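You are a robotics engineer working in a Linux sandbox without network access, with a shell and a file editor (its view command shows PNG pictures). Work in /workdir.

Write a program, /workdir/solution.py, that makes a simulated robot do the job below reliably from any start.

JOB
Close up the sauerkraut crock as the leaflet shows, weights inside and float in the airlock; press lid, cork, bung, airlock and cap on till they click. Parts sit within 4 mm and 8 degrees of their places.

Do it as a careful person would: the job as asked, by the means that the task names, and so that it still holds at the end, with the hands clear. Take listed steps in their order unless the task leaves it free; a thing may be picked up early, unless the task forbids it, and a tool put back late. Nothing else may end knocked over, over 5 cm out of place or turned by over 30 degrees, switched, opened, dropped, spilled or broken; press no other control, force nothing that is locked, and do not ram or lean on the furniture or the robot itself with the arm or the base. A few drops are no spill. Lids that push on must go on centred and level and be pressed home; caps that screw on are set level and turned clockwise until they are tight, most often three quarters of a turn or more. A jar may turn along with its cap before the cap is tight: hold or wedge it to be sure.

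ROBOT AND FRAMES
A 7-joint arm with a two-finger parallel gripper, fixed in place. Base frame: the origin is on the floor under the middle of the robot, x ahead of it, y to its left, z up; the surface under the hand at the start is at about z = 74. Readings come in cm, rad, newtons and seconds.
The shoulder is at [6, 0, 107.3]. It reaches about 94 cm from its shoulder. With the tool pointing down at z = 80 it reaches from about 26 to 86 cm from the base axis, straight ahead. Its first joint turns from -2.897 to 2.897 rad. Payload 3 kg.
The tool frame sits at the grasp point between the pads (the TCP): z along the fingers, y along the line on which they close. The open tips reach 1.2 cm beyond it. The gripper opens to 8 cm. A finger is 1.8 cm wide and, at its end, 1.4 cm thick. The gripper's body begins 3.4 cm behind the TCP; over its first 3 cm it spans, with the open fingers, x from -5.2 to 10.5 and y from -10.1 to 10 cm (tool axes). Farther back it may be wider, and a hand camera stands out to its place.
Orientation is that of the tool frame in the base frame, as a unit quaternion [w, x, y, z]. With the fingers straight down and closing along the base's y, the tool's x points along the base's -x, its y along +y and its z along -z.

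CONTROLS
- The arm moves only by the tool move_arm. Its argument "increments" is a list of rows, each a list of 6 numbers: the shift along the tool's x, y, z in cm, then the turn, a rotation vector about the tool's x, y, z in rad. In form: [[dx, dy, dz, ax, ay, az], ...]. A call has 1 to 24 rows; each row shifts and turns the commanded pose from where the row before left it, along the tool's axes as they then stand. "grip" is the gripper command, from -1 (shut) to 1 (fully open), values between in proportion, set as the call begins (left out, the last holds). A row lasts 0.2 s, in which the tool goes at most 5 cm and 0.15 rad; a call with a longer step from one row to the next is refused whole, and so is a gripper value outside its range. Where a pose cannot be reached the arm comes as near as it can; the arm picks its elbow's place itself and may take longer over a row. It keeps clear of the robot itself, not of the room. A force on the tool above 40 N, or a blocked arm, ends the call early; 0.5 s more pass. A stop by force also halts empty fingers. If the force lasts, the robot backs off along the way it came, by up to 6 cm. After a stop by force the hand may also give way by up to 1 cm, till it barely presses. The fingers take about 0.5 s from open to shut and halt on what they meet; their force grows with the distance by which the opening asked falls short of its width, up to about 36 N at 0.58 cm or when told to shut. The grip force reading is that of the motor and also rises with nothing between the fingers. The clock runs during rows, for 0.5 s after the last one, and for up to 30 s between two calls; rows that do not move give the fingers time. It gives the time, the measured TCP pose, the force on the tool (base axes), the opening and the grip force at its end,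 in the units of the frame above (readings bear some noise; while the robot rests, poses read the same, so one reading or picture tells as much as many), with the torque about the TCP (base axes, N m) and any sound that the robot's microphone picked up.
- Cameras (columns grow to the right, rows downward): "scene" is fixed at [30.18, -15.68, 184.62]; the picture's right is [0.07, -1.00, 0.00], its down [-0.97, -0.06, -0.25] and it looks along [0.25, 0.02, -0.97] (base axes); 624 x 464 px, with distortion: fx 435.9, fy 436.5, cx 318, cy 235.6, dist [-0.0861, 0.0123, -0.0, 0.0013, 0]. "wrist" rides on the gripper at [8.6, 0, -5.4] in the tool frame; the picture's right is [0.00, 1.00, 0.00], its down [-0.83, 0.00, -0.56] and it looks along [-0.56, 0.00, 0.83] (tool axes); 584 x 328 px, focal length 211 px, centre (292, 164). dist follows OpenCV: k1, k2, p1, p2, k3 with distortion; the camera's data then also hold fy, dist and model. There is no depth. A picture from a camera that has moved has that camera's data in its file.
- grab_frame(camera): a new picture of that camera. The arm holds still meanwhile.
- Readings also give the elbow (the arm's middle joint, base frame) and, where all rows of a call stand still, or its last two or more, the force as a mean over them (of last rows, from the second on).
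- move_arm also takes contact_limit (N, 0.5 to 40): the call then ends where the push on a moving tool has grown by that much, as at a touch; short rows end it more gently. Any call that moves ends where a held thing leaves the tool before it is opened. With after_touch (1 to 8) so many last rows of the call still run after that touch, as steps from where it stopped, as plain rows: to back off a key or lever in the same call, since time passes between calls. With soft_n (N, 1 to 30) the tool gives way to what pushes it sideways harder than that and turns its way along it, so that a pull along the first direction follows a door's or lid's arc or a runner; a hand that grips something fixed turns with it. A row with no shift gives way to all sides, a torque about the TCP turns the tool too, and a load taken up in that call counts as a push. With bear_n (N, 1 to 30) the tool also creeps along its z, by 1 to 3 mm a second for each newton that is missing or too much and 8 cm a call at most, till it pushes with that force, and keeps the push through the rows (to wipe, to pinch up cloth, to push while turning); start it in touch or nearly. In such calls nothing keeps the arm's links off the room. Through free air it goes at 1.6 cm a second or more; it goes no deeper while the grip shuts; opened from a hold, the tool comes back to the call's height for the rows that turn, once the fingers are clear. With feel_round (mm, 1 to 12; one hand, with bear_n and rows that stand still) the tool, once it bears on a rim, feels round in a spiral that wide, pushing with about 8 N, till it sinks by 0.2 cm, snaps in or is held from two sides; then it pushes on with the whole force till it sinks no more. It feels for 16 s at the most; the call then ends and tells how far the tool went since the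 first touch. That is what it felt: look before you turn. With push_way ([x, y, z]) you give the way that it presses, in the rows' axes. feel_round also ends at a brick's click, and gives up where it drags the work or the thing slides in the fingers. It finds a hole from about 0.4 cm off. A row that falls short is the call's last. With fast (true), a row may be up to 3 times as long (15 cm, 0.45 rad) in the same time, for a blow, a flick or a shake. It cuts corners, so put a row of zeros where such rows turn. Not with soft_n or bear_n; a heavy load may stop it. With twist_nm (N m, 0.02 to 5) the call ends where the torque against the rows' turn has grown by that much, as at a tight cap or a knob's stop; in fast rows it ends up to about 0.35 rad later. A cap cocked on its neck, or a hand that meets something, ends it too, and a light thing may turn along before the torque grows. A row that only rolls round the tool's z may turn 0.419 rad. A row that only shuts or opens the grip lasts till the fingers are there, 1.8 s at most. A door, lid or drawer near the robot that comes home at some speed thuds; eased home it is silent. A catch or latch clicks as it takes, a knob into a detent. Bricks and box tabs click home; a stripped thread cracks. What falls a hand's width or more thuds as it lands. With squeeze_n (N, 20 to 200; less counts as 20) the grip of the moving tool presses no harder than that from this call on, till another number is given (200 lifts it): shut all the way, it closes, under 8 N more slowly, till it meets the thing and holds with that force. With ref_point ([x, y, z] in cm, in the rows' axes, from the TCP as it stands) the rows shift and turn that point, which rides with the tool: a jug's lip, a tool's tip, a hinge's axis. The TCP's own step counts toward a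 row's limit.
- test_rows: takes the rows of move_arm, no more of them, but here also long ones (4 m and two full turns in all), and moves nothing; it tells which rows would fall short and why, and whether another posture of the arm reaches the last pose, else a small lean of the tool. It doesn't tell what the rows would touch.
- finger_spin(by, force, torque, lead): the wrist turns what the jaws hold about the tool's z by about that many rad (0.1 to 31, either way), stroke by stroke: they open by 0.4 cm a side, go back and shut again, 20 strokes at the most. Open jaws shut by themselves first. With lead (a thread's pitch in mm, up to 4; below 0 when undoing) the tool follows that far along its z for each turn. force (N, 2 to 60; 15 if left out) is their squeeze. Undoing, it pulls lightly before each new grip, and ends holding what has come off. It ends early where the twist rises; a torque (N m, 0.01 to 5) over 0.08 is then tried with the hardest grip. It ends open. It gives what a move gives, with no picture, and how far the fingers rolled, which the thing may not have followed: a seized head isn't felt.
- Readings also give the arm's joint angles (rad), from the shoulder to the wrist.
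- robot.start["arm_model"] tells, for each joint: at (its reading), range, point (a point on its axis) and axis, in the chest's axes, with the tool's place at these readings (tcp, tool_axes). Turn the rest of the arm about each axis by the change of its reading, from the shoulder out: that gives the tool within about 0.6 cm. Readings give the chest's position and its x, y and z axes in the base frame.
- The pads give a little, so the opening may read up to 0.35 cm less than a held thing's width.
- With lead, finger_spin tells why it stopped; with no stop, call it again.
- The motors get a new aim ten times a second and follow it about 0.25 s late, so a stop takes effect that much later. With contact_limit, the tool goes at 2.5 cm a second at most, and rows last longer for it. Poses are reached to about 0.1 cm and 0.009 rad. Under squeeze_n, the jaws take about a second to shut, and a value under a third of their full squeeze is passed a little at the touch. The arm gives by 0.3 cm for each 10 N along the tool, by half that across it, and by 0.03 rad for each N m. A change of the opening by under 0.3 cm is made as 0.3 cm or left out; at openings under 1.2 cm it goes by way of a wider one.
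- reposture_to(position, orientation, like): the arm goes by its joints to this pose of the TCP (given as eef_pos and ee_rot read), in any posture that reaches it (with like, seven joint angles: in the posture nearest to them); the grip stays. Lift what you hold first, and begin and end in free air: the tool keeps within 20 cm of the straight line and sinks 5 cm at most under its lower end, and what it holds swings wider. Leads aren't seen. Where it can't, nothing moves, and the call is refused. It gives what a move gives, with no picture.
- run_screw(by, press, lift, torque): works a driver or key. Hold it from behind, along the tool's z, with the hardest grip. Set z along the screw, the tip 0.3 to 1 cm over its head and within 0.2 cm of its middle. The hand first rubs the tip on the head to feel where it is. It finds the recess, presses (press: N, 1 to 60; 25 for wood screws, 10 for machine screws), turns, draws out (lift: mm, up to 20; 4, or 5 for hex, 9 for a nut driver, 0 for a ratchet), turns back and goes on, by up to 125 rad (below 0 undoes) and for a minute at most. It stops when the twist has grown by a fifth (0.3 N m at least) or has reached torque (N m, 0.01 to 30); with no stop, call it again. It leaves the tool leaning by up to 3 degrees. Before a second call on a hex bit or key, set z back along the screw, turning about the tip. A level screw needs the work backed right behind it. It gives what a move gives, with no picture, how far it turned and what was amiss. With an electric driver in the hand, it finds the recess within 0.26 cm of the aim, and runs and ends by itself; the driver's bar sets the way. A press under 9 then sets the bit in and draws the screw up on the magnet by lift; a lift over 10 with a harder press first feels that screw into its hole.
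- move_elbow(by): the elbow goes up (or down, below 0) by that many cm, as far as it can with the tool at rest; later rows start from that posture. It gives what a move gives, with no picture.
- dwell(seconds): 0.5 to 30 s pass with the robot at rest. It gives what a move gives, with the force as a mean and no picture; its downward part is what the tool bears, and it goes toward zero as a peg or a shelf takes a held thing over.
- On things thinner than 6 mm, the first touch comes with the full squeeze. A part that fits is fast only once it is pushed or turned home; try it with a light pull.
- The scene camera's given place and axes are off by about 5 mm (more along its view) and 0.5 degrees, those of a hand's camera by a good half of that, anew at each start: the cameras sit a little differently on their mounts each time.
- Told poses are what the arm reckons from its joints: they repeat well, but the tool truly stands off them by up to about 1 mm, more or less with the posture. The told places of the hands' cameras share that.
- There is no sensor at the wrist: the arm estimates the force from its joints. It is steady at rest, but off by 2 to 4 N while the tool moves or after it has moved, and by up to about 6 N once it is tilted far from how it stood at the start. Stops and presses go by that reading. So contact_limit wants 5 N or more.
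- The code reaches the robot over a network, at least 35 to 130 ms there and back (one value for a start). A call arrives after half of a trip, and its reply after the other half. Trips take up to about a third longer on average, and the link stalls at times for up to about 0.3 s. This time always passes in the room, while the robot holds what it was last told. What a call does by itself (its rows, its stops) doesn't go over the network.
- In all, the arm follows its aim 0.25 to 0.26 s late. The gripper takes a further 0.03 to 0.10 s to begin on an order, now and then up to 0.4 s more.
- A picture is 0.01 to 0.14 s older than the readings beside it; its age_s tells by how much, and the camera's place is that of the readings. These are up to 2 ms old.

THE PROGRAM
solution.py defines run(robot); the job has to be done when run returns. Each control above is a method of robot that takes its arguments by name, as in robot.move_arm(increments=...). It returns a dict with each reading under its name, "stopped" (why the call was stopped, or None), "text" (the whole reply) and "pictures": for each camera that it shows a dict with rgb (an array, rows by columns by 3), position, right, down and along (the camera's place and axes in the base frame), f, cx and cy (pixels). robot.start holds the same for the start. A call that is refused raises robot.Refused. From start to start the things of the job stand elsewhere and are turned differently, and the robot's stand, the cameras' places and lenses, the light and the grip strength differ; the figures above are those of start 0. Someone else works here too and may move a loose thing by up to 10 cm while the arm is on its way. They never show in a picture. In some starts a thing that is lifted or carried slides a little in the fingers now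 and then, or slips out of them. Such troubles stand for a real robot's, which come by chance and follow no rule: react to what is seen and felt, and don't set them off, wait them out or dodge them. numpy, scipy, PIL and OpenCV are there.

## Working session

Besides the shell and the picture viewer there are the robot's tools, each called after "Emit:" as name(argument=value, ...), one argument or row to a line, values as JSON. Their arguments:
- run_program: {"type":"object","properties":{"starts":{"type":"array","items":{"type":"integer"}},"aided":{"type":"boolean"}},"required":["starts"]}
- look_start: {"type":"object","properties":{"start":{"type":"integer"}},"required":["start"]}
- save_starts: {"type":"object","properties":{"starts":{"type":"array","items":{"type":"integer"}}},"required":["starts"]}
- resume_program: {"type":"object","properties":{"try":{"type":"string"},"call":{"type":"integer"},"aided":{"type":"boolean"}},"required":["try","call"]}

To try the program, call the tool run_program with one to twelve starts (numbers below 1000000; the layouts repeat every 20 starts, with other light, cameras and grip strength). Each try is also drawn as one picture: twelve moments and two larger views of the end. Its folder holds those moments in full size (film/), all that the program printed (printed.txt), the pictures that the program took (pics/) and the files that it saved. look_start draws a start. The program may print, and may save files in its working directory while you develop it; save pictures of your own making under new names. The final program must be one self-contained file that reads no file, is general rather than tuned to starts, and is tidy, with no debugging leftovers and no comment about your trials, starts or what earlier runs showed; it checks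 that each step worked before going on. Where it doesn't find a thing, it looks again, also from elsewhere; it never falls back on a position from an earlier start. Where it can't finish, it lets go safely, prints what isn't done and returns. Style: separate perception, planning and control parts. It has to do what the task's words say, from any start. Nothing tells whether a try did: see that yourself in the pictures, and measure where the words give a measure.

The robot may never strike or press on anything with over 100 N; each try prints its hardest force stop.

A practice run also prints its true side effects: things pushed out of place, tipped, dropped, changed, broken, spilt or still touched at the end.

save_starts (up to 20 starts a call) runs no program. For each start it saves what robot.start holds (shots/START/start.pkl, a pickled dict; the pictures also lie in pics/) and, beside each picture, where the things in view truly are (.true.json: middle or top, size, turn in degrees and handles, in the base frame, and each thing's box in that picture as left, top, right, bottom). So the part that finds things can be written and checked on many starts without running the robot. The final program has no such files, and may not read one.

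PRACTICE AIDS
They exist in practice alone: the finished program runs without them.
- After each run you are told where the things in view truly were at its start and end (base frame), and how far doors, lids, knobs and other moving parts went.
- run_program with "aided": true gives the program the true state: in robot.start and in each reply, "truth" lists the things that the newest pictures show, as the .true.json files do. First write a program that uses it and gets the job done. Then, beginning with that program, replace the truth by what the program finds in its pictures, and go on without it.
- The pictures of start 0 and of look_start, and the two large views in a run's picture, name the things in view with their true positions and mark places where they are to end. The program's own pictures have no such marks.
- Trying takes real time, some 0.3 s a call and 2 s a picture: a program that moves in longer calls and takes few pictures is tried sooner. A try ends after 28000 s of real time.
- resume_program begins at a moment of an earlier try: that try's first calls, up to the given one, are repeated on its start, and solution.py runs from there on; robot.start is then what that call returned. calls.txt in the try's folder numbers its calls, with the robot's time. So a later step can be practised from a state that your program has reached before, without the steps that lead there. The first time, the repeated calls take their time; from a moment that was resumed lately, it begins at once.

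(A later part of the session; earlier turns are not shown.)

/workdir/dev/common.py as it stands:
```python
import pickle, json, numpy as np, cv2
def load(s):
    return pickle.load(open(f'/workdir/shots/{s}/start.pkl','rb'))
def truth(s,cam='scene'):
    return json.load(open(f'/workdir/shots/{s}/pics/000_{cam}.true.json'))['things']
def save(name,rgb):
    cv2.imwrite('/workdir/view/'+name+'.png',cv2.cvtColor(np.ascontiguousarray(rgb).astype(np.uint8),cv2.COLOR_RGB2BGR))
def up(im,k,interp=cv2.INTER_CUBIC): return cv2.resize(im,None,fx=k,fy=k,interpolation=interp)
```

```bash
cd /workdir; cat src/40_kin.py src/42_grasps.py src/45_plan.py
```

```text
# ======================================================================================
# Planning
# ======================================================================================


def turns(axis, angles):
    """Rotation matrices about one axis for many angles."""
    K = np.cross(np.eye(3), axis)
    return np.eye(3) + np.sin(angles)[:, None, None] * K + (1 - np.cos(angles))[:, None, None] * (K @ K)


class Kinematics:
    """Forward and inverse kinematics, for many postures at a time."""

    def __init__(self, start):
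        model = start["arm_model"]
        chest = pose(start["chest position"], np.array(start["chest axes"]).T)
        self.home = np.array(model["at"])
        self.low, self.high = np.array(model["range"]).T
        self.points = apply(chest, model["point"])
        self.axes = unit(np.array(model["axis"]) @ chest[:3, :3].T)
        self.tool = chest @ pose(model["tcp"], Rotation.from_matrix(np.array(model["tool_axes"]).T).as_matrix())
        self.shoulder = self.points[0]

    def forward(self, q):
        """Tool poses, and a point on and the direction of each joint's axis."""
        R, t = np.tile(np.eye(3), (len(q), 1, 1)), np.zeros((len(q), 3))
        points, axes = [], []
        for j in range(7):
            points.append(R @ self.points[j] + t)
            axes.append(R @ self.axes[j])
            R = R @ turns(self.axes[j], q[:, j] - self.home[j])
            t = points[-1] - R @ self.points[j]
        T = np.tile(np.eye(4), (len(q), 1, 1))
        T[:, :3, :3], T[:, :3, 3] = R, t
        return T @ self.tool, np.stack(points, 1), np.stack(axes, 1)

    def balls(self, q):
        """The middles of the balls of FOREARM and WRIST for each posture."""
        tools, points, axes = self.forward(q)
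        forearm = points[:, 4, None] + FOREARM[:, :1] * axes[:, 4, None] + FOREARM[:, 1:2] * axes[:, 5, None]
        wrist = tools[:, None, :3, 3] + WRIST[:, :1] * tools[:, None, :3, 2] + WRIST[:, 1:2] * tools[:, None, :3, 1]
        return np.concatenate([forearm, wrist], axis=1)

    def seeds(self, poses):
        """Rough elbow-up postures for the poses."""
        wrist = poses[:, :3, 3] - 21 * poses[:, :3, 2] - self.shoulder
        q, out = np.zeros((len(poses), 7)), norm(wrist[:, :2], axis=1)
        q[:, 0] = np.arctan2(wrist[:, 1], wrist[:, 0])
        q[:, 1], q[:, 3] = np.interp(out, (30, 78), (-0.3, 1.1)), np.interp(out, (30, 78), (2.7, 0.9))
        straight, _, axes = self.forward(q)
        frame = np.stack([np.cross(axes[:, 5], axes[:, 4]), axes[:, 5], axes[:, 4]], axis=2)
        left = frame.transpose(0, 2, 1) @ poses[:, :3, :3] @ straight[:, :3, :3].transpose(0, 2, 1) @ frame
        q[:, 4] = np.arctan2(left[:, 1, 2], left[:, 0, 2] + 0.3)
        q[:, 5] = np.arccos(np.clip(left[:, 2, 2], -1, 1))
        middle = (self.low[6] + self.high[6]) / 2
        both = np.arctan2(left[:, 1, 0] - left[:, 0, 1], left[:, 0, 0] + left[:, 1, 1])
        q[:, 6] = middle + wrap(both - q[:, 4] - middle)
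        return np.clip(q, self.low + 0.1, self.high - 0.1)

    def inverse(self, poses, q=None, rounds=36):
        """Postures for the poses, with the elbow up and away from the limits, and their strain, which is
        infinite for those that don't arrive."""
        poses = np.asarray(poses)
        q = self.seeds(poses) if q is None else np.array(np.broadcast_to(q, (len(poses), 7)))
        for k in range(rounds + 1):
            T, points, axes = self.forward(q)
            turn = Rotation.from_matrix(poses[:, :3, :3] @ T[:, :3, :3].transpose(0, 2, 1)).as_rotvec()
            error = np.c_[(poses[:, :3, 3] - T[:, :3, 3]) / 30, turn]
            if k == rounds:
                return q, np.where(norm(error, axis=1) < 2e-3, self.strain(q), np.inf)
            J = np.concatenate([np.cross(axes, T[:, None, :3, 3] - points) / 30, axes], axis=2)
            solver = J @ np.linalg.inv(J.transpose(0, 2, 1) @ J + 2e-3 * np.eye(6))
            wish = np.maximum(self.low + 0.4 - q, 0) - np.maximum(q - self.high + 0.4, 0)
            wish[:, 2] -= 0.5 * q[:, 2]
            wish *= 0.6 * (k < rounds - 12)
            step = wish + np.einsum("nij,nj->ni", solver, error - np.einsum("nij,ni->nj", J, wish))
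            step *= np.minimum(1, 0.3 / (np.abs(step).max(axis=1, keepdims=True) + 1e-9))
            q = np.clip(q + step, self.low + 0.06, self.high - 0.06)

    def strain(self, q):
        """How awkward postures are: near a limit, with a straight elbow or wrist, or the elbow aside."""
        room = np.minimum(q - self.low, self.high - q)
        return (np.sum((np.maximum(0.45 - room, 0) / 0.3) ** 2, axis=-1)
                + (np.maximum(0.95 - q[..., 3], 0) / 0.25) ** 2 + 0.5 * q[..., 2] ** 2
                + (np.maximum(0.35 - np.abs(q[..., 5]), 0) / 0.25) ** 2)


# For each kind: its width between the pads, how far out from its axis they take it, and how high
# over its foot the fingertips end.
GRIPS = {"plate": (1.8, 0.0, 1.9), "weight": (1.2, 3.1, 1.72), "lid": (4.4, 0.0, 1.77), "cork": (2.0, 0.0, 1.2),
         "bung": (2.5, 0.0, 1.7), "airlock": (3.6, 0.0, 4.7), "float": (2.2, 0.0, 2.0), "cap": (4.3, 0.0, 0.14)}
SLACK = 0.9  # how much wider than a part the jaws open to let it go
SPINS = np.arange(-np.pi, np.pi, 15 * DEG)

# tool: the hand's pose; held: the part's pose in the shut hand; style: what grasps that are alike at
# the crock have in common, or None for one that only serves to move the part on the table.
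Grasp = collections.namedtuple("Grasp", "tool held width opening cost style")


def tip_reach(R, opening, way):
    """How far the fingertips of a hand with the axes R reach from the TCP along that way."""
    return (hand_corners(opening)[[0, 3]] @ R.T @ way).max()


def grasp_at(thing, point, R, width, spare, cost, style):
    """The grasp at a point and with axes in the thing's frame, drawn back across the closing line till
    the fingertips clear the table; None if the pads would then hold too little."""
    tool, opening = thing.pose @ pose(point, R), min(width + spare, 8.0)
    back = unit(Z - tool[:3, 1] * tool[2, 1])
    rise = max(TABLE + 0.12 + tip_reach(tool[:3, :3], opening, -Z) - tool[2, 3], 0) / back[2]
    if rise and tip_reach(tool[:3, :3], opening, -back) - rise < 0.5:
        return None
    tool = shifted(tool, rise * back)
    return Grasp(tool, inv(tool) @ thing.pose, width, opening, cost, style)


def askew(thing, point, angle):
    """The thing as jaws leave it that close at that angle to it round a point of its frame."""
    return thing.moved(displacement(np.r_[0, 0, 0, angle * Z], np.eye(3), apply(thing.pose, point)))


def upright_grasp(thing, spin, pitch):
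    """Round the axis, with the fingers well away from the lid's small collar."""
    width, _, tip = GRIPS[thing.kind]
    R, is_lid = tool_axes(spin, pitch), thing.kind == "lid"
    if is_lid and abs(np.sin(spin)) > 0.6:
        return None
    return grasp_at(thing, (tip + tip_reach(R, 0.0, -Z)) * Z, R, width, 2.0, (pitch / 0.4) ** 2, (pitch, spin * is_lid))


def rib_grasp(thing, spin, pitch, skew):
    """Across a weight's rib; along it or askew only to move the weight on the table."""
    width, out, tip = GRIPS["weight"]
    R, across = tool_axes(spin, pitch), abs(np.sin(spin)) > 0.5
    point = (0, out if across else out + 0.2, tip + tip_reach(R, 0.0, -Z))
    return grasp_at(askew(thing, point, skew), point, R, width if across else 3.2, 2.0 + 2 * abs(skew),
                    (pitch / 0.4) ** 2 + 8 * abs(skew) + (not across), (pitch, spin) if across and not skew else None)


def side_grasp(thing, lean, flip, roll, skew, share, short):
    """Across a lying part at that share of its length, or, with no share, in the grip in which it is
    fitted. The fingers lean from its axis by lean and stop short of it by short."""
    width, _, tip = GRIPS[thing.kind]
    R = rot(roll * Z) @ tool_axes(0, lean) @ rot(flip * Z)
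    if not share and (lean > 1.3 or skew or short):
        return None
    point = (share * thing.shape.height or tip + tip_reach(R, 0.0, -Z)) * Z
    by_stem = thing.kind == "airlock" and point[2] < 3
    return grasp_at(askew(thing, point, skew), point - short * R[:, 2], R, 0.9 if by_stem else width,
                    (1.2 if roll else 2.0) + 2.5 * abs(skew),
                    4 * abs(roll) + 8 * abs(skew) + 0.3 * abs(lean - np.pi / 2) + 3 * by_stem + 2 * short,
                    None if share else (lean, flip))


def end_grasp(thing, side, pitch, skew, aside):
    """End to end on a lying part; on the airlock the fingertips stop short of the stem."""
    low, short = (2.9, 1.9 + abs(aside) / 2) if thing.kind == "airlock" else (0.0, 0.0)
    point = (low + thing.shape.height) / 2 * Z
    turned = askew(thing, point, skew)
    R = turned.pose[:3, :3].T @ tool_axes(heading(turned.pose[:3, 2]) + side * np.pi / 2, pitch)
    return grasp_at(turned, point + R @ (aside, 0, -short), R, thing.shape.height - low, 2.0,
                    2 + (pitch / 0.6) ** 2 + 8 * abs(skew) + 2 * abs(aside), None)


def grasps(thing, thorough):
    """The grasps to be tried on a thing: the plain ones, or many more."""
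    pitches = np.arange(-48, 37, 4 if thorough else 12) * DEG
    skews = np.arange(-5, 6) / 5 if thorough else np.zeros(1)
    if thing.lies:
        shares, shorts, asides = ((0, 0.16, 0.48, 0.65), (0, 0.6), (0, -0.9, 0.9)) if thorough else ((0, 0.6), [0], [0])
        shares = [share for share in shares if share != 0.16 or thing.kind == "airlock"]
        sorts = {side_grasp: (np.arange(50, 131, 10) * DEG, (0, np.pi), (0, -0.27, 0.27), 0.95 * skews, shares, shorts),
                 end_grasp: ((-1, 1), pitches, 0.5 * skews[np.abs(skews) < 0.5], asides)}
    elif thing.kind == "weight":
        sorts = {rib_grasp: (SPINS[::6], pitches, 0.45 * skews)}
    else:
        sorts = {upright_grasp: (SPINS, pitches)}
    options = (sort(thing, *choice) for sort, choices in sorts.items() for choice in itertools.product(*choices))
    return [grasp for grasp in options if grasp]


def box_distances(boxes, points):
    """Signed distance from each box to the nearest of the points."""
    if not len(points):
        return np.full(len(boxes), 9.0)
    out = np.abs(points[None] - boxes.mean(axis=1)[:, None]) - (boxes[:, 1] - boxes[:, 0])[:, None] / 2
    return (norm(np.maximum(out, 0), axis=2) + np.minimum(out.max(axis=2), 0)).min(axis=1)


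class Room:
    """The free space round some things. Past the table's edge there may be a wall."""

    def __init__(self, things, table, shoulder):
        self.tree = cKDTree(np.vstack([np.zeros((1, 3))] + [thing.points for thing in things]))
        self.table, self.shoulder = table, shoulder

    def gaps(self, tool, opening):
        """The gaps from the fingers to the things, and from the hand's body to the things or the table."""
        near = self.tree.data[self.tree.query_ball_point(apply(tool, (0, 0, -7)), 16)]
        gaps = box_distances(hand_boxes(opening), apply(inv(tool), near))
        lowest = apply(tool, hand_corners(opening)[FINGER_BOXES:])[..., 2].min()
        return gaps[:FINGER_BOXES].min(), min(gaps[FINGER_BOXES:].min(), lowest - TABLE)

    def arm_gap(self, balls):
        """The gap from the forearm and the wrist to the things, the table and what lies past its edge."""
        free = np.minimum(self.tree.query(balls, distance_upper_bound=20)[0], balls[:, 2] - TABLE)
        inside = np.maximum(depth_within(self.table, balls) + 3, 56 - norm((balls - self.shoulder)[:, :2], axis=1))
        return (np.minimum(free, inside) - BALL_RADII).min()

    def load_gap(self, tool, load):
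        return np.inf if load is None else self.tree.query(apply(tool, load.points[::5]))[0].min()

    def transit_gap(self, tool, balls, opening, load):
        over_table = apply(tool, hand_corners(opening)[0] if load is None else load.samples(40))[:, 2].min() - TABLE
        return min(*self.gaps(tool, opening), self.arm_gap(balls), self.load_gap(tool, load), over_table / 3)


def crowding(gap, least, ample):
    """The cost of a gap: none if it is ample, infinite under the least."""
    return np.inf if gap < least else 2.5 * (max(ample - gap, 0) / (ample - least)) ** 2


def travel(a, b):
    return 0.12 * np.abs(a - b).sum(axis=-1)


def in_steps(stops, step):
    """Postures along the straight ways between the stops, no joint turning more than step at a time."""
    counts = [int(np.abs(b - a).max() / step) + 2 for a, b in zip(stops, stops[1:])]
    return np.vstack([np.linspace(a, b, count)[1:] for a, b, count in zip(stops, stops[1:], counts)])


# The hand comes in at high in that posture and goes on by hover to goal.
Way = collections.namedtuple("Way", "cost posture high hover goal")
Pick = collections.namedtuple("Pick", "cost grasp way")


class Planner:
    """Chooses grasps, ways and viewpoints for the scene as it is known."""

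    def __init__(self, kinematics, camera, scene):
        self.kin, self.camera, self.scene = kinematics, camera, scene

    def room(self, *without):
        return Room(self.scene.others(*without), self.scene.table, self.kin.shoulder)

    def drawn_in(self, tool, reach=74.0):
        """The pose shifted level toward the shoulder till its wrist is within that reach."""
        wrist = apply(tool, -21 * Z) - self.kin.shoulder
        out = norm(wrist[:2])
        return shifted(tool, -level(heading(wrist)) * max(out - np.sqrt(max(reach ** 2 - wrist[2] ** 2, 0)), 0))

    def raised(self, tool, load=None):
        """The pose lifted till the hand and its load would pass over the crock."""
        points = hand_corners(6.0).reshape(-1, 3)
        lowest = ((points if load is None else np.vstack([points, load.points])) @ tool[2, :3]).min() + tool[2, 3]
        return shifted(tool, max(TABLE + self.scene.things["crock"].shape.height + 3.5 - lowest, 2.0) * Z)

    def ways(self, goals, hovers, openings, room, load=None):
        """For each goal the way there; its cost is infinite where it is blocked or out of reach."""
        highs = [self.drawn_in(self.raised(hover, load)) for hover in hovers]
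        costs, q = np.zeros(len(goals)), self.kin.seeds(np.array(goals))
        for poses, share in ((goals, 1.0), (hovers, 0.5), (highs, 0.2)):
            for i in np.flatnonzero(np.isfinite(costs)):
                fingers, body = room.gaps(poses[i], openings[i])
                costs[i] += share * (crowding(fingers, 0.05, 0.3 if load else 1.2) + crowding(body, 0.4, 2.0))
            left = np.flatnonzero(np.isfinite(costs))
            if len(left):
                q[left], strain = self.kin.inverse([poses[i] for i in left], q[left])
                crowded = [crowding(room.arm_gap(balls), 0.0, 4.0) for balls in self.kin.balls(q[left])]
                costs[left] += share * (strain + crowded)
        return [Way(*each) for each in zip(costs, q, highs, hovers, goals)]

    def picks(self, name, thing, posture):
        """The grasps that the hand can get to, the best first. It comes in along its fingers, where
        the camera shows the part, or else straight down."""
        picks, room = [], self.room(name)
        least = min(room.load_gap(np.eye(4), thing) - 0.1, 0.5)
        for thorough, from_above in ((False, False), (True, False), (True, True)):
            options = [grasp for grasp in grasps(thing, thorough)
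                       if room.load_gap(grasp.tool, Thing(thing.kind, grasp.held)) > least]
            goals = [grasp.tool for grasp in options]
            hovers = [shifted(goal, 5 * Z) if from_above else goal @ pose(-6 * Z) for goal in goals]
            ways = self.ways(goals, hovers, [grasp.opening for grasp in options], room) if options else []
            picks += [Pick(grasp.cost + way.cost + from_above + travel(way.posture, posture), grasp, way)
                      for grasp, way in zip(options, ways) if np.isfinite(way.cost)]
            if any(pick.cost < 4 for pick in picks):
                break
        return sorted(picks, key=lambda pick: pick.cost)

    def set_downs(self, name, load, places, opening, height):
        """The ways to bring a load, given in the hand's frame, down from that height to each place."""
        goals = [place @ inv(load.pose) for place in places]
        hovers = [shifted(goal, height * Z) for goal in goals]
        return self.ways(goals, hovers, [opening] * len(goals), self.room(name), load)

    def fitting(self, name, load, width, posture, spins=SPINS):
        """The best way to fit the load in the crock, and how far it is then turned on its seat."""
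        crock = self.scene.things["crock"]
        spins = [0.0] if name == "second weight" else spins
        places = [shifted(self.scene.seat(name, spin), FALLS.get(name, 0.0) * Z) for spin in spins]
        ways = self.set_downs(name, load, places, width + SLACK, entry_depth(name) + 1.0)
        costs = np.array([way.cost + travel(way.posture, posture) for way in ways])
        if name == "first weight":
            opposite = [shifted(way.goal, 2 * (crock.middle - way.goal[:3, 3]) * [1, 1, 0]) for way in ways]
            costs += self.kin.inverse(opposite)[1]
        if name == "lid":
            costs += [1.5 * max(place[:3, 0] @ unit(crock.middle - self.kin.shoulder) + 0.3, 0) for place in places]
        best = costs.argmin()
        return ways[best]._replace(cost=costs[best]), spins[best]

    def direct_pick(self, name, picks):
        """The pick from which the part is best fitted at once, with the cost of both; or None."""
        best, tried = None, set()
        for pick in picks:
            if pick.grasp.style is None or pick.grasp.style in tried or (best and pick.cost >= best.cost):
                continue
            tried.add(pick.grasp.style)
            load = Thing(kind_of(name), pick.grasp.held)
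            cost = pick.cost + self.fitting(name, load, pick.grasp.width, pick.way.posture)[0].cost
            if cost < (best.cost if best else np.inf):
                best = pick._replace(cost=cost)
        return best

    def free_spots(self, name):
        """Places on the table within easy reach and far from other things, the best first."""
        spots = np.array([self.kin.shoulder * [1, 1, 0] + out * level(azimuth) + TABLE * Z
                          for out in (42, 48, 54, 60, 66) for azimuth in np.arange(-60, 100, 6) * DEG])
        free = np.minimum(self.room(name).tree.query(spots)[0], depth_within(self.scene.table, spots))
        from_crock = norm((spots - self.scene.things["crock"].middle)[:, :2], axis=1)
        costs = (np.maximum(14 - free, 0) / 3 + np.maximum(28 - from_crock, 0) / 4
                 + np.abs(norm((spots - self.kin.shoulder)[:, :2], axis=1) - 54) / 12
                 + norm(spots - self.scene.things[name].middle, axis=1) / 60)
        return [spots[i] for i in np.argsort(costs) if free[i] > 7]

    def parking(self, name, picks):
        """A pick and a way to set the part down where it can be taken as it is fitted; or None."""
        for pick, spot in itertools.product(picks[:12:3], self.free_spots(name)[:8:2]):
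            load = Thing(kind_of(name), pick.grasp.held)
            taken = load.moved(pick.grasp.tool)
            there = taken.moved(pose((spot - taken.middle) * [1, 1, 0]))
            places = [there.turned(spin) for spin in SPINS]
            ways = self.set_downs(name, load, [place.pose for place in places], pick.grasp.opening, 2.0)
            facing = np.array([place.pose[:3, 2] @ unit((spot - self.kin.shoulder) * [1, 1, 0]) for place in places])
            costs = [way.cost + travel(way.posture, pick.way.posture) for way in ways] + 1.5 * facing
            for i in np.argsort(costs)[:2]:
                if np.isfinite(costs[i]) and self.direct_pick(name, self.picks(name, places[i], ways[i].posture)):
                    return pick, ways[i]
        return None

    def gets_harder(self, name, posture):
        """Whether a part will be much harder to get at once the parts before it are on the crock."""
        def best(planner):
            return min([pick.cost for pick in planner.picks(name, self.scene.things[name], posture)] + [np.inf])

        later = best(Planner(self.kin, self.camera, self.scene.foreseen(name)))
        return later > 6 and best(self) < later - 3

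    def thumb_press(self, top, opening, posture):
        """The best way to set the fingertips on a point from above."""
        goals = [pose(top + tip_reach(R, 0.0, -Z) * Z, R) for R in map(tool_axes, SPINS[::2])]
        ways = self.ways(goals, [shifted(goal, 1.5 * Z) for goal in goals], [opening] * len(goals), self.room("crock"))
        return min(ways, key=lambda way: way.cost + travel(way.posture, posture))

    def free_poses(self, tools, opening, gap):
        """Postures for poses in free air, and their cost, which is infinite with less than that gap."""
        room, (q, costs) = self.room(), self.kin.inverse(tools)
        for i, balls in enumerate(self.kin.balls(q)):
            if np.isfinite(costs[i]):
                costs[i] += crowding(room.transit_gap(tools[i], balls, opening, self.scene.load), gap, 2 * gap)
        return q, costs

    def viewpoint(self, name, thing, distance, opening, posture, used=()):
        """A posture that shows a thing well, steeply from above and from no side used before; or None."""
        azimuth, mount = heading(thing.middle - self.kin.shoulder), self.camera.mount
        rays = [(side, -0.15, 1) for side in ((0, -0.85, 0.85) if self.scene.load else (0,))]
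        tools = []
        for ray, yaw, pitch in itertools.product(rays, np.arange(-3, 5) * 0.6, (-0.7, -0.45, -0.2, 0.05, 0.3)):
            R = tool_axes(azimuth + yaw, pitch)
            tools.append(pose(thing.middle - R @ apply(mount, distance * unit(ray)), R))
        q, costs = self.free_poses(tools, opening, 2.5)
        for i in np.flatnonzero(np.isfinite(costs)):
            sight = Sight(self.camera, tools[i], opening)
            back = sight.eye - thing.middle
            costs[i] += (travel(q[i], posture) + 2 * angle_between(back, Z) ** 2
                         + 8 * (1 - sight.share_shown(thing, self.scene.in_the_way(name, tools[i])))
                         + sum(12 * max(0.5 - angle_between(back, eye - thing.middle), 0) for eye in used))
        return q[costs.argmin()] if np.isfinite(costs.min()) else None

    def station(self, out, azimuth, height, pitch, opening):
        """The posture that holds the camera at that place round the shoulder, or None if it isn't safe."""
        R = tool_axes(azimuth, pitch)
        eye = self.kin.shoulder * [1, 1, 0] + out * level(azimuth) + (TABLE + height) * Z
        q, costs = self.free_poses([pose(eye - R @ self.camera.mount[:3, 3], R)], opening, 2.0)
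        return q[0] if np.isfinite(costs[0]) else None

    def route(self, start, end, opening):
        """Postures in short steps from start to end: straight, or else up and drawn in on the way."""
        room, tried = self.room(), []
        for shares, rise, reach in (((), 0, 0), ((0.5,), 8, 66), ((0.1, 0.9), 8, 60), ((0, 0.5, 1), 16, 50)):
            stops = [start + share * (end - start) for share in shares]
            if stops:
                tools = [self.drawn_in(shifted(tool, rise * Z), reach) for tool in self.kin.forward(np.array(stops))[0]]
                stops = list(self.kin.inverse(tools, stops)[0])
            stops = [start] + stops + [end]
            q = in_steps(stops, 0.06)
            gaps = [room.transit_gap(tool, balls, opening, self.scene.load)
                    for tool, balls in zip(self.kin.forward(q)[0], self.kin.balls(q))]
            tried.append((min(gaps), in_steps(stops, 0.9)))
            if min(gaps) > min(3.0, gaps[0] - 0.3, gaps[-1] - 0.3):
                break
        return max(tried, key=lambda each: each[0])[1]
```

```bash
cd /workdir; cat src/50_arm.py src/60_job.py; cat dev/data.py
```

```text
# ======================================================================================
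# Control
# ======================================================================================


class Setback(Exception):
    """A step went wrong and is to be tried anew."""


class Slipped(Setback):
    """The part in the hand is gone."""


def tool_pose(reading):
    return pose(reading["eef_pos"], Rotation.from_quat(np.roll(reading["ee_rot"], -1)).as_matrix())


class Arm:
    """The arm, its gripper and its camera."""

    STILL = [0.0] * 6

    def __init__(self, robot):
        self.robot, self.held_width, self.clicks = robot, None, 0
        self.note(robot.start)
        self.camera = Camera(robot.start["pictures"]["wrist"], self.tool)

    def note(self, reply):
        """Takes in a reply's readings; tells whether the call was stopped."""
        self.tool, self.posture = tool_pose(reply), np.array(reply["joint angles"])
        self.opening = reply["gripper_width"]
        self.clicks += any(line.startswith("heard") and ("snap" in line or "click" in line)
                           for line in reply["text"].splitlines())
        if self.held_width and self.opening < 0.4 * self.held_width:
            self.held_width = None
            raise Slipped("it slipped out of the fingers")
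        return bool(reply["stopped"])

    def move(self, goal, step=2.5, **options):
        """Goes straight to a pose, by step cm a row; tells whether it got there unhindered."""
        distance, angle = apart(self.tool, goal)
        left = int(max(distance / step, angle / 0.1)) + 1
        while left:
            poses = [between(self.tool, goal, k / left) for k in range(min(left, 24) + 1)]
            steps = [inv(a) @ b for a, b in zip(poses, poses[1:])]
            rows = [[float(v) for v in (*each[:3, 3], *rotvec(each[:3, :3]))] for each in steps]
            if self.note(self.robot.move_arm(increments=rows, **options)):
                return False
            left -= len(rows)
        return True

    def shift(self, by, step=2.5, **options):
        return self.move(shifted(self.tool, by), step, **options)

    def swing(self, tool, posture):
        """Goes by the joints to a pose in free air; tells whether it got there unhindered."""
        orientation = np.roll(Rotation.from_matrix(tool[:3, :3]).as_quat(), 1)
        try:
            return not self.note(self.robot.reposture_to(
                position=tool[:3, 3].tolist(), orientation=orientation.tolist(), like=posture.tolist()))
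        except self.robot.Refused:
            return self.move(tool)

    def open(self, width):
        self.held_width = None
        self.note(self.robot.move_arm(increments=[self.STILL], grip=float(np.clip(width / 4 - 1, -1, 1))))

    def grasp(self):
        self.note(self.robot.move_arm(increments=[self.STILL], grip=-1))
        self.held_width = self.opening

    def touch_down(self, depth):
        """Lowers the hand gently by at most depth; tells whether it met something."""
        return not self.shift(-depth * Z, 0.12, contact_limit=6)

    def press(self, force, **options):
        """Bears straight down with that force."""
        down = (self.tool[:3, :3].T @ -Z).tolist()
        self.note(self.robot.move_arm(increments=[self.STILL] * 10, bear_n=force, push_way=down, **options))

    def look(self):
        self.note(self.robot.dwell(seconds=0.5))
        rgb = self.robot.grab_frame(camera="wrist")["pictures"]["wrist"]["rgb"]
        return View(self.camera, self.tool, self.opening, rgb)


# ======================================================================================
# The job
# ======================================================================================

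ATTEMPTS = 6
PRESS_FORCE = 28

# Camera stations round the shoulder: distance, azimuth in degrees, height over the table, pitch.
FIRST_ROUND = ([(46, azimuth, 39, -0.45) for azimuth in (40, 62, 84)]
               + [(63, azimuth, 39, -0.2) for azimuth in range(88, -50, -19)]
               + [(46, azimuth, 39, -0.45) for azimuth in (-38, -12, 14)])
SECOND_ROUND = ([(36, azimuth, 34, -0.55) for azimuth in range(-45, 100, 24)]
                + [(54, azimuth, 30, -0.45) for azimuth in range(92, -55, -18)]
                + [(70, azimuth, 36, -0.1) for azimuth in range(-40, 95, 15)])


class Job:
    """The leaflet's steps, each checked before the next begins."""

    def __init__(self, robot):
        self.arm, self.kin = Arm(robot), Kinematics(robot.start)
        self.scene = Scene(self.kin.shoulder)
        self.planner = Planner(self.kin, self.arm.camera, self.scene)
        self.scene.things["scene camera"] = Thing("camera", pose(robot.start["pictures"]["scene"]["position"]))
        self.first_view = View(self.arm.camera, self.arm.tool, self.arm.opening, robot.start["pictures"]["wrist"]["rgb"])

    # ---- getting about and looking

    def go_to(self, posture):
        for q in self.planner.route(self.arm.posture, posture, self.arm.opening):
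            if not self.arm.swing(self.kin.forward(q[None])[0][0], q):
                raise Setback("the arm met something on its way")

    def rise(self):
        """Lifts the hand to where it passes over the things."""
        self.arm.move(self.planner.drawn_in(self.planner.raised(self.arm.tool, self.scene.load)))

    def tour(self, stations, views):
        """Adds a view from each station that lies safely over the table as far as it is known."""
        for out, azimuth, height, pitch in stations:
            posture = self.planner.station(out, azimuth * DEG, height, pitch, self.arm.opening)
            if posture is not None:
                self.go_to(posture)
                views.append(self.arm.look())
                self.scene.map_table(views)
        return views

    def survey(self):
        """Calibrates the camera, and finds the table and the things on it."""
        self.scene.map_table([self.first_view])
        self.arm.open(1.5)
        views = self.tour(FIRST_ROUND, [self.first_view])
        calibrate(self.arm.camera, views)
        self.scene.search(SEARCH_ORDER, views)
        missing = [name for name in SEARCH_ORDER if name not in self.scene.things]
        if missing:
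            self.scene.search(missing, self.tour(SECOND_ROUND, views))

    def view_of(self, name, thing, distance, earlier=()):
        """A new view of a thing, from another side than the earlier ones."""
        for farther in (0, 8, 16):
            posture = self.planner.viewpoint(name, thing, distance + farther, self.arm.opening, self.arm.posture,
                                             [view.eye for view in earlier])
            if posture is not None:
                self.go_to(posture)
                return self.arm.look()
        raise Setback(f"there is no place from which to see the {name}")

    def watch_crock(self):
        views = []
        for distance in (20, 30, 34, 38):
            views.append(self.view_of("crock", self.scene.things["crock"], distance, views))
            if self.scene.locate("crock", views[-1:]) or (len(views) > 1 and self.scene.trace_crock(views[-1:])):
                return views[-1]
        raise Setback("the crock is not to be seen")

    def seek(self, name, last_seen):
        """Finds a part again: round where it was last seen, then all over the table."""
        self.scene.things.pop(name, None)
        views = []
        for _ in range(3 if last_seen else 0):
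            views.append(self.view_of(name, last_seen, 32, views))
            self.scene.search([name], views, last_seen.middle)
            if name in self.scene.things:
                return
        for stations in (FIRST_ROUND, SECOND_ROUND):
            self.rise()
            self.scene.search([name], self.tour(stations, views))
            if name in self.scene.things:
                return
        raise Impasse(f"the {name} is nowhere to be seen")

    def watch(self, name):
        """A close view that bears out a part's pose, and those of the things round it."""
        for _ in range(4):
            if name not in self.scene.things:
                self.seek(name, None)
            thing, views = self.scene.things[name], []
            for distance in (24, 20):
                views.append(self.view_of(name, thing, distance, views))
                if self.scene.locate(name, views[-1:]):
                    self.check_neighbours(name, views[-1])
                    return views[-1]
            self.scene.mirages.append(thing)
            self.seek(name, thing)
        raise Setback("it is not where it seemed to be")

    def check_neighbours(self, name, view):
        """Follows the things beside a part that are no longer where they were."""
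        for other, thing in list(self.scene.things.items()):
            near = norm((thing.middle - self.scene.things[name].middle)[:2]) < 28
            if (other in SEARCH_ORDER and other != name and near
                    and view.share_shown(thing, self.scene.others(other)) > 0.8
                    and support(thing, [view], self.scene.others(other)) < 0.5 * FAIR_SUPPORT[thing.kind]):
                if other == "crock":
                    self.scene.trace_crock([view])
                elif not self.scene.locate(other, [view]):
                    self.scene.search([other], [view], thing.middle)

    # ---- taking parts

    def take(self, name, pick, view):
        """Grasps and lifts a part that the view has shown."""
        arm, scene, planned = self.arm, self.scene, self.scene.things[name]
        arm.open(pick.grasp.opening)
        self.go_to(pick.way.posture)
        if not arm.move(pick.way.hover, 1.5):
            raise Setback("the hand met something over it")
        close = arm.look()
        if close.share_shown(planned, scene.others(name)) > 0.3 and not scene.locate(name, [view, close], 0.5):
            raise Setback("it has moved")
        correction = scene.things[name].pose @ inv(planned.pose)
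        if angle_between(scene.things[name].pose[:3, 2], planned.pose[:3, 2]) > 0.3:
            raise Setback("it lies the other way round")
        goal = correction @ pick.way.goal
        arm.move(between(goal, correction @ pick.way.hover, 0.12), 0.5, contact_limit=8)
        arm.move(goal, 0.15, contact_limit=8)
        if apart(arm.tool, goal)[0] > 0.6:
            arm.move(correction @ pick.way.hover, 1.0)
            raise Setback("the fingers could not get to it")
        arm.grasp()
        if not -0.7 < arm.opening - pick.grasp.width < (0.5 if pick.grasp.style else 2.5):
            arm.open(pick.grasp.opening)
            arm.move(correction @ pick.way.hover, 1.0)
            raise Setback("the fingers missed it")
        held = inv(arm.tool) @ goal @ pick.grasp.held
        scene.load = Thing(kind_of(name), shifted(held, (pick.grasp.held[1, 3] - held[1, 3]) * Y))
        del scene.things[name]
        arm.shift(1.5 * Z, 0.4)
        arm.move(shifted(pick.way.hover, max(arm.tool[2, 3] - pick.way.hover[2, 3], 0) * Z), 1.0)
        self.rise()

    def let_go(self, name, opening):
        """Opens the jaws and draws them up and off the part."""
        self.scene.things[name], self.scene.load = self.scene.load.moved(self.arm.tool), None
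        self.arm.open(opening)
        self.arm.shift(3 * Z, 0.8)
        self.rise()

    def park(self, name, picks, view):
        """Moves a part to a free spot within easy reach."""
        plan = self.planner.parking(name, picks)
        if plan is None:
            raise Setback("the hand can't get at it")
        pick, way = plan
        self.take(name, pick, view)
        self.go_to(way.posture)
        self.arm.move(way.hover, 1.5)
        self.arm.touch_down(2.05)
        self.let_go(name, pick.grasp.opening)

    def fetch(self, name):
        """Takes a part in a grip in which it can be fitted, by way of a better spot if need be."""
        for parked in range(3):
            view = self.watch(name)
            picks = self.planner.picks(name, self.scene.things[name], self.arm.posture)
            direct = self.planner.direct_pick(name, picks)
            if direct and (parked or direct.cost < picks[0].cost + 5):
                return self.take(name, direct, view)
            self.park(name, picks, view)
        raise Setback("it can't be gripped as it has to be fitted")

    # ---- fitting parts

    def line_up(self, name):
        """Brings the part in the hand to just over its rim; tells how it is turned on its seat."""
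        arm, scene = self.arm, self.scene
        for _ in range(3):
            scene.follow_load(arm.look())
            way, spin = self.planner.fitting(name, scene.load, arm.opening, arm.posture)
            if not np.isfinite(way.cost):
                raise Setback("the hand can't bring it to its place in this grip")
            sight = Sight(arm.camera, way.hover, arm.opening)
            blind = len(seen_edges(scene.things["crock"], sight, [scene.load.moved(way.hover)])[0]) < 80
            if blind:
                self.watch_crock()
            self.go_to(way.posture)
            for height in (entry_depth(name) + 2.5, entry_depth(name) + 0.8):
                arm.move(self.hand_over_seat(name, spin, height), 1.0)
                view = arm.look()
                scene.follow_load(view)
                if not blind and not scene.locate("crock", [view], 0.4):
                    self.rise()
                    self.watch_crock()
                    break
            else:
                arm.move(self.hand_over_seat(name, spin, entry_depth(name) + 0.4), 0.2)
                return spin
        raise Setback("the crock doesn't stay put")

    def hand_over_seat(self, name, spin, height):
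        return shifted(self.scene.seat(name, spin), (FALLS.get(name, 0.0) + height) * Z) @ inv(self.scene.load.pose)

    def height_left(self, name):
        """How far the part in the hand still has to go down."""
        foot = self.scene.load.moved(self.arm.tool).pose
        return foot[2, 3] - self.scene.seat(name)[2, 3] - FALLS.get(name, 0.0)

    def insert(self, name):
        """Lowers the part in the hand into its place and, if it clicks, presses it home."""
        arm = self.arm
        for _ in range(4):
            spin = self.line_up(name)
            arm.move(self.hand_over_seat(name, spin, 0.0 if name in FALLS else -0.5), 0.12, contact_limit=6)
            if name in CLICKS:
                if self.height_left(name) > entry_depth(name) - 0.2:
                    arm.press(12, feel_round=4)
                if self.height_left(name) < entry_depth(name) - 0.2:
                    arm.press(PRESS_FORCE)
            if self.height_left(name) < 0.35:
                return spin
            arm.shift((entry_depth(name) + 1.5 - self.height_left(name)) * Z, 0.4)
            self.rise()
            self.watch_crock()
        raise Setback("it doesn't go in")

    def thumb_press(self, name):
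        """Presses a part that sits loose in its place with the fingertips."""
        part = self.scene.things[name]
        opening = {"lid": 2.0, "airlock": 1.6}.get(name, 0.0)
        way = self.planner.thumb_press(apply(part.pose, part.shape.height * Z), opening, self.arm.posture)
        if np.isfinite(way.cost):
            self.arm.open(opening)
            self.go_to(way.posture)
            self.arm.move(way.hover, 1.0)
            if self.arm.touch_down(2.5):
                self.arm.press(PRESS_FORCE + 4)
            self.arm.shift(3 * Z, 0.8)
            self.rise()

    def inspect(self, name, spin):
        """Whether the part is seen within the tolerance of its seat."""
        views = []
        for distance in (18, 22):
            views.append(self.view_of(name, Thing(kind_of(name), self.scene.seat(name, spin)), distance, views))
            self.scene.locate("crock", views)
            part = self.scene.seated_part(name, spin, views)
            if part:
                self.scene.things[name], seat = part, self.scene.seat(name, spin)
                if apart(part.pose, seat)[0] < 0.33 and angle_between(part.pose[:3, 2], Z) < 6 * DEG:
                    return True
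        return False

    def fit(self, name):
        self.fetch(name)
        clicks = self.arm.clicks
        spin = self.insert(name)
        self.let_go(name, self.arm.opening + SLACK)
        seated = self.inspect(name, spin)
        if name in CLICKS and self.arm.clicks == clicks:
            self.thumb_press(name)
            seated = self.inspect(name, spin)
        print(name, "seated", seated, "clicked", self.arm.clicks > clicks)
        if name in SETS_HEADING:
            spin = heading((inv(self.scene.things["crock"].pose) @ self.scene.things[name].pose)[:3, 0])
        self.scene.note_fitted(name, spin)

    def persist(self, step, name):
        for attempt in range(ATTEMPTS):
            try:
                return step(name)
            except Setback as setback:
                print(f"{name}: {setback}")
                if self.scene.load:
                    raise Impasse("holding")
                self.rise()
        raise Impasse(f"the {name} could not be fitted")

    def clear_way(self, name):
        view = self.watch(name)
        self.park(name, self.planner.picks(name, self.scene.things[name], self.arm.posture), view)

    def run(self):
        self.survey()
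        for name in SEATS:
            if name in self.scene.things and self.planner.gets_harder(name, self.arm.posture):
                self.persist(self.clear_way, name)
        for name in SEATS:
            self.persist(self.fit, name)


class Impasse(Exception):
    """The job can't be finished."""


def run(robot):
    Job(robot).run()
import sys,glob,os,time; sys.path.insert(0,'/workdir/dev')
from common import *
for f in sorted(glob.glob('/workdir/src/*.py')): exec(compile(open(f).read(),f,'exec'))
np.set_printoptions(precision=3,suppress=True,linewidth=200)
NAMES={'sauerkraut crock':'crock','cabbage plate':'plate','crock weight':'weight','airlock float':'float','crock lid':'lid','cork':'cork','rubber bung':'bung','airlock':'airlock','airlock cap':'cap','airlock stand':'stand','leaflet':'leaflet'}
NOMINAL=pose([8.62,0,-5.44],np.array([[0,1,0],[-.8272,0,-.5619],[-.5619,0,.8272]]).T)
def survey_log(s): return pickle.load(open(glob.glob(f'/workdir/runs/01[12]_start{s}/log.pkl')[0],'rb'))
def truths(L):
    out={}
    for d in L:
        for t in d['truth'] or []: out[(NAMES[t['name']],round(t['centre'][0]),round(t['centre'][1]))]=t
    return [(k[0],t) for k,t in out.items()]
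def mk(d,mount): return View(d,pose(d['p'],d['R']),d['w'],mount)
def sheet(ims,n):
    ims=list(ims)
    while len(ims)%n: ims.append(0*ims[0])
    return np.vstack([np.hstack(ims[i:i+n]) for i in range(0,len(ims),n)])
def crop(view,P,k=300,mark=True,scale=0.65,gamma=0.8,least=12):
    uv=view.project(P); c=(uv.min(0)+uv.max(0))/2; r=max(least,(uv.max(0)-uv.min(0)).max()*scale)
    s=k/(2*r); M=np.array([[s,0,k/2-s*c[0]],[0,s,k/2-s*c[1]]])
    im=cv2.warpAffine((255*(np.clip(view.rgb-15,0,255)/255.)**gamma).astype(np.uint8),M,(k,k),flags=cv2.INTER_CUBIC)
    if mark:
        for u in uv@M[:,:2].T+M[:,2]: cv2.circle(im,tuple(int(round(v*16)) for v in u),14,(0,255,255),-1,cv2.LINE_AA,4)
    return im
def label(im,t): cv2.putText(im,t,(3,14),0,0.45,(0,0,0),3); cv2.putText(im,t,(3,14),0,0.45,(255,255,255),1); return im
```

```bash
cd /workdir; cat dev/lib0.py dev/common.py; ls runs; ls runs/013*; cat runs/013*/calls.txt | head -20; cat dev/plan0.py dev/det1.py dev/det0.py
```

```text
import numpy as np, cv2, pickle, time
from scipy.spatial.transform import Rotation as Rot
np.set_printoptions(precision=2,suppress=True,linewidth=200)
def unit(v):
    v=np.asarray(v,float); return v/np.linalg.norm(v)
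def q2m(q): return Rot.from_quat([q[1],q[2],q[3],q[0]]).as_matrix()
def m2q(R):
    x,y,z,w=Rot.from_matrix(R).as_quat(); return [float(w),float(x),float(y),float(z)]
def rot(v): return Rot.from_rotvec(np.asarray(v,float)).as_matrix()
def rv(R): return Rot.from_matrix(R).as_rotvec()
def rz(a): return rot([0,0,a])
DOWN=np.diag([-1.,1,-1])
def tool(yaw,pitch=0,roll=0):
    # yaw: heading; pitch>0 leans the fingers forward along heading
    return rz(yaw)@rot([0,-pitch,0])@rot([roll,0,0])@DOWN
class Kin:
    def __init__(s,start):
        m=start['arm_model']; s.at=np.array(m['at']); s.lo,s.hi=np.array(m['range']).T
        s.c=np.array(start['chest position']); s.pt=np.array(m['point'])+s.c
        s.ax=np.array([unit(a) for a in m['axis']]); s.tcp=np.array(m['tcp'])+s.c
        s.R0=Rot.from_matrix(np.array(m['tool_axes']).T).as_matrix()
    def fk(s,q):
        R=np.eye(3); t=np.zeros(3); P=[];A=[]
        for i in range(7):
            p=R@s.pt[i]+t; a=R@s.ax[i]; P.append(p);A.append(a)
            Q=cv2.Rodrigues(a*(q[i]-s.at[i]))[0]; R=Q@R; t=Q@(t-p)+p
        return R@s.tcp+t,R@s.R0,np.array(P),np.array(A)
    def ik(s,p,R,q0,n=80):
        q=np.array(q0,float)
        for k in range(n):
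            x,M,P,A=s.fk(q); e=np.r_[(p-x)/30,cv2.Rodrigues(R@M.T)[0].ravel()]
            if np.linalg.norm(e)<3e-4: return q
            J=np.vstack([np.cross(A,x-P).T/30,A.T])
            d=J.T@np.linalg.solve(J@J.T+1e-3*np.eye(6),e)
            q=np.clip(q+d*min(1,0.3/np.abs(d).max()),s.lo+.03,s.hi-.03)
        return None
class Arm:
    def __init__(s,robot):
        s.r=robot; s.last=robot.start; s.log=[]; s.truth=robot.start.get('truth')
    @property
    def p(s): return np.array(s.last['eef_pos'])
    @property
    def R(s): return q2m(s.last['ee_rot'])
    @property
    def q(s): return np.array(s.last['joint angles'])
    def take(s,o,tag=''):
        if 'eef_pos' in o: s.last=o
        if o.get('truth'): s.truth=o['truth']
        return o
    def show(s,tag):
        o=s.last
        extra=[l for l in o['text'].split('\n') if not l.startswith(('clock','eef_pos','ee_rot','ft_','gripper_','joint','elbow','chest'))]
        print(tag,'t',o['clock'],'p',o['eef_pos'],'F',o['ft_force'],'T',o['ft_torque'],'w',o['gripper_width'],o['gripper_force'],'stop',o['stopped'],extra)
    def rows(s,p,R,step=4.0,astep=0.12):
        p0,R0=s.p,s.R; w=rv(R0.T@R)
        n=int(max(1,np.ceil(np.linalg.norm(p-p0)/step),np.ceil(np.linalg.norm(w)/astep)))
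        return [[float(v) for v in np.r_[(R0@rot(w*i/n)).T@(p-p0)/n,w/n]] for i in range(n)]
    def go(s,p,R=None,step=4.0,astep=0.12,pad=0,**kw):
        p=np.asarray(p,float); R=s.R if R is None else R
        rows=s.rows(p,R,step,astep)+[[0]*6]*pad
        while rows:
            o=s.take(s.r.move_arm(increments=rows[:24],**kw)); rows=rows[24:]
            if o['stopped']: break
        return o
    def grip(s,w,**kw):
        return s.take(s.r.move_arm(increments=[[0]*6],grip=float(np.clip(w/4-1,-1,1)),**kw))
    def pic(s,tag,cam='wrist'):
        o=s.r.grab_frame(camera=cam)
        if o.get('truth'): s.truth=o['truth']
        d=dict(o['pictures'][cam]); d.update(tag=tag,p=s.p,R=s.R,w=s.last['gripper_width'],truth=o.get('truth'))
        s.log.append(d); return d
    def dump(s): pickle.dump(s.log,open('log.pkl','wb'))
    def thing(s,name,k=0): return [t for t in s.truth if t['name']==name][k]
CAM=np.array([8.6,0,-5.4]); CAMZ=unit([-.56,0,.83])
def view(target,dist,yaw,pitch):
    R=tool(yaw,pitch); return np.asarray(target)-R@(CAM+CAMZ*dist),R
import pickle, json, numpy as np, cv2
def load(s):
    return pickle.load(open(f'/workdir/shots/{s}/start.pkl','rb'))
def truth(s,cam='scene'):
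    return json.load(open(f'/workdir/shots/{s}/pics/000_{cam}.true.json'))['things']
def save(name,rgb):
    cv2.imwrite('/workdir/view/'+name+'.png',cv2.cvtColor(np.ascontiguousarray(rgb).astype(np.uint8),cv2.COLOR_RGB2BGR))
def up(im,k,interp=cv2.INTER_CUBIC): return cv2.resize(im,None,fx=k,fy=k,interpolation=interp)
002_start7
003_start0
004_start17
005_start4
006_start24
007_start24
008_start24
011_start0
011_start1
011_start2
011_start3
011_start4
011_start5
011_start6
011_start7
011_start8
011_start9
012_start10
012_start11
012_start12
012_start13
012_start14
012_start15
012_start16
012_start17
012_start18
012_start19
013_start0
calls.txt
film
film.png
log.pkl
pics
printed.txt
solution.py
1 1.2 s reposture_to
2 2.5 s reposture_to
3 3.6 s reposture_to
4 4.8 s reposture_to
5 5.9 s reposture_to
6 7.0 s dwell
7 7.1 s grab_frame
8 8.3 s reposture_to
9 9.4 s reposture_to
10 10.6 s reposture_to
11 11.7 s reposture_to
12 12.8 s reposture_to
13 14.0 s dwell
14 14.0 s grab_frame
15 15.8 s reposture_to
16 17.5 s reposture_to
17 19.3 s reposture_to
18 21.1 s reposture_to
19 22.8 s reposture_to
20 24.5 s reposture_to
from data import *
cv2.setNumThreads(1)
GT=pickle.load(open('gt.pkl','rb'))
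def scene_of(s):
    sc=Scene(); sc.table,lp=pickle.load(open(f'table{s}.pkl','rb')); sc.things['leaflet']=Thing('leaflet',lp); w=iter(['first weight','second weight'])
    for k,T in GT[s][1]: sc.things[next(w) if k=='weight' else k]=Thing(k,T)
    S=pickle.load(open(f'/workdir/shots/{s}/start.pkl','rb'))
    return sc,Kinematics(S),np.array(S['joint angles'])
if __name__=='__main__':
  for s in map(int,sys.argv[1:]):
    sc,K,q=scene_of(s); P=Planner(K,sc); t0=time.time(); line=''
    for name in SEATS:
        th=sc.things[name]; picks=P.picks(name,th,q); d=P.direct_pick(name,picks); spin=0
        r=norm((th.middle-K.shoulder)[:2])
        if d:
            way,spin=P.fitting(name,Thing(kind_of(name),d.grasp.held),d.grasp.width,d.way.posture); q=way.posture
            if d.cost>3.4 or th.lies: line+=f' {name[:3]}:{d.cost:.1f}({np.degrees(d.grasp.style[0]):.0f}{"f" if th.lies and d.grasp.style[1] else ""})'
        else: line+=f' {name[:3]}:'+(f'STAGE[{picks[0].cost:.1f},g{picks[0].grasp.cost:.1f},w{picks[0].grasp.width:.1f},r{r:.0f}]' if picks else f'NONE[r{r:.0f}]')
        sc.note_fitted(name,spin)
    print(s,round(time.time()-t0),'r%.0f'%norm((sc.things['crock'].middle-K.shoulder)[:2]),line,flush=True)
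import pickle,numpy as np
R=pickle.load(open('/tmp/a.pkl','rb'))+pickle.load(open('/tmp/b.pkl','rb'))
np.set_printoptions(precision=2,suppress=True,linewidth=220)
for k in dict.fromkeys(r[1] for r in R):
    a=np.array([(r[0],)+r[2:] for r in R if r[1]==k]); good=(a[:,2]<.5)&(a[:,3]<12); far=a[:,2]>3; mid=~good&~far
    g=a[good]; b=a[far]; b=b[np.argsort(-b[:,4])[:5]]; m=a[mid]; m=m[np.argsort(-m[:,4])[:3]]
    print(k,'n',len(g),'rank max',g[:,1].max(),'err',np.percentile(g[:,2],[50,100]),'deg',np.percentile(g[:,3],[50,100]),'fit',np.percentile(g[:,4],[0,10,50]),'tint',np.percentile(g[:,5],[50,90,100]))
    print('     false',b[:,4],b[:,5],'  wrong pose',m[:,4])
from data import *
import data
cv2.setNumThreads(1)
GT=pickle.load(open('gt.pkl','rb')); ims=[]
ORDER=['crock','lid','plate','stand','weight','weight','airlock','cap','bung','float','cork']
def err(t,th):
    c=[Thing(n,T) for n,T in th if n==t.kind]; g=min(c,key=lambda g:norm(g.middle-t.middle))
    a=angle_between(g.pose[:3,2],t.pose[:3,2]) if t.kind in ROUND else apart(g.pose,t.pose)[1]
    if t.kind=='stand': a=abs(wrap(4*a))/4
    return norm(g.middle-t.middle),np.degrees(a)
res=[]; LOG=[]; c0=data.candidates
def c1(*a):
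    for t,f in c0(*a): LOG.append((t,f)); yield t,f
data.candidates=c1
for s in map(int,sys.argv[2:]):
    L=survey_log(s); V=[mk(d,GT[s][0]) for d in L if d['tag'] in('start','survey')]
    t0=time.time(); top=TopView(V,table_hue(V),(40,15),85); hull=find_table(top); others=[find_leaflet(top,np.array([6,0,107.3]))]
    allowed=depth_within(hull,top.cells)>2; line=''
    for k in ORDER:
        LOG.clear(); t=find(k,top,others,allowed)
        for i,(tt,ff) in enumerate(LOG): res.append((s,k,i,*err(tt,GT[s][1]),ff,0))
        if t is None: line+=f' {k}:NONE'; continue
        e=err(t,GT[s][1]); others.append(t)
        if e[0]>.3 or e[1]>6: line+=f' {k}:{e[0]:.1f}cm/{e[1]:.0f}deg'
    print(s,round(time.time()-t0),'edge %.0f'%min(depth_within(hull,o.middle) for o in others[1:]),line,flush=True)
    pickle.dump((hull,others[0].pose),open(f'/workdir/dev/table{s}.pkl','wb'))
pickle.dump(res,open(sys.argv[1],'wb'))
```

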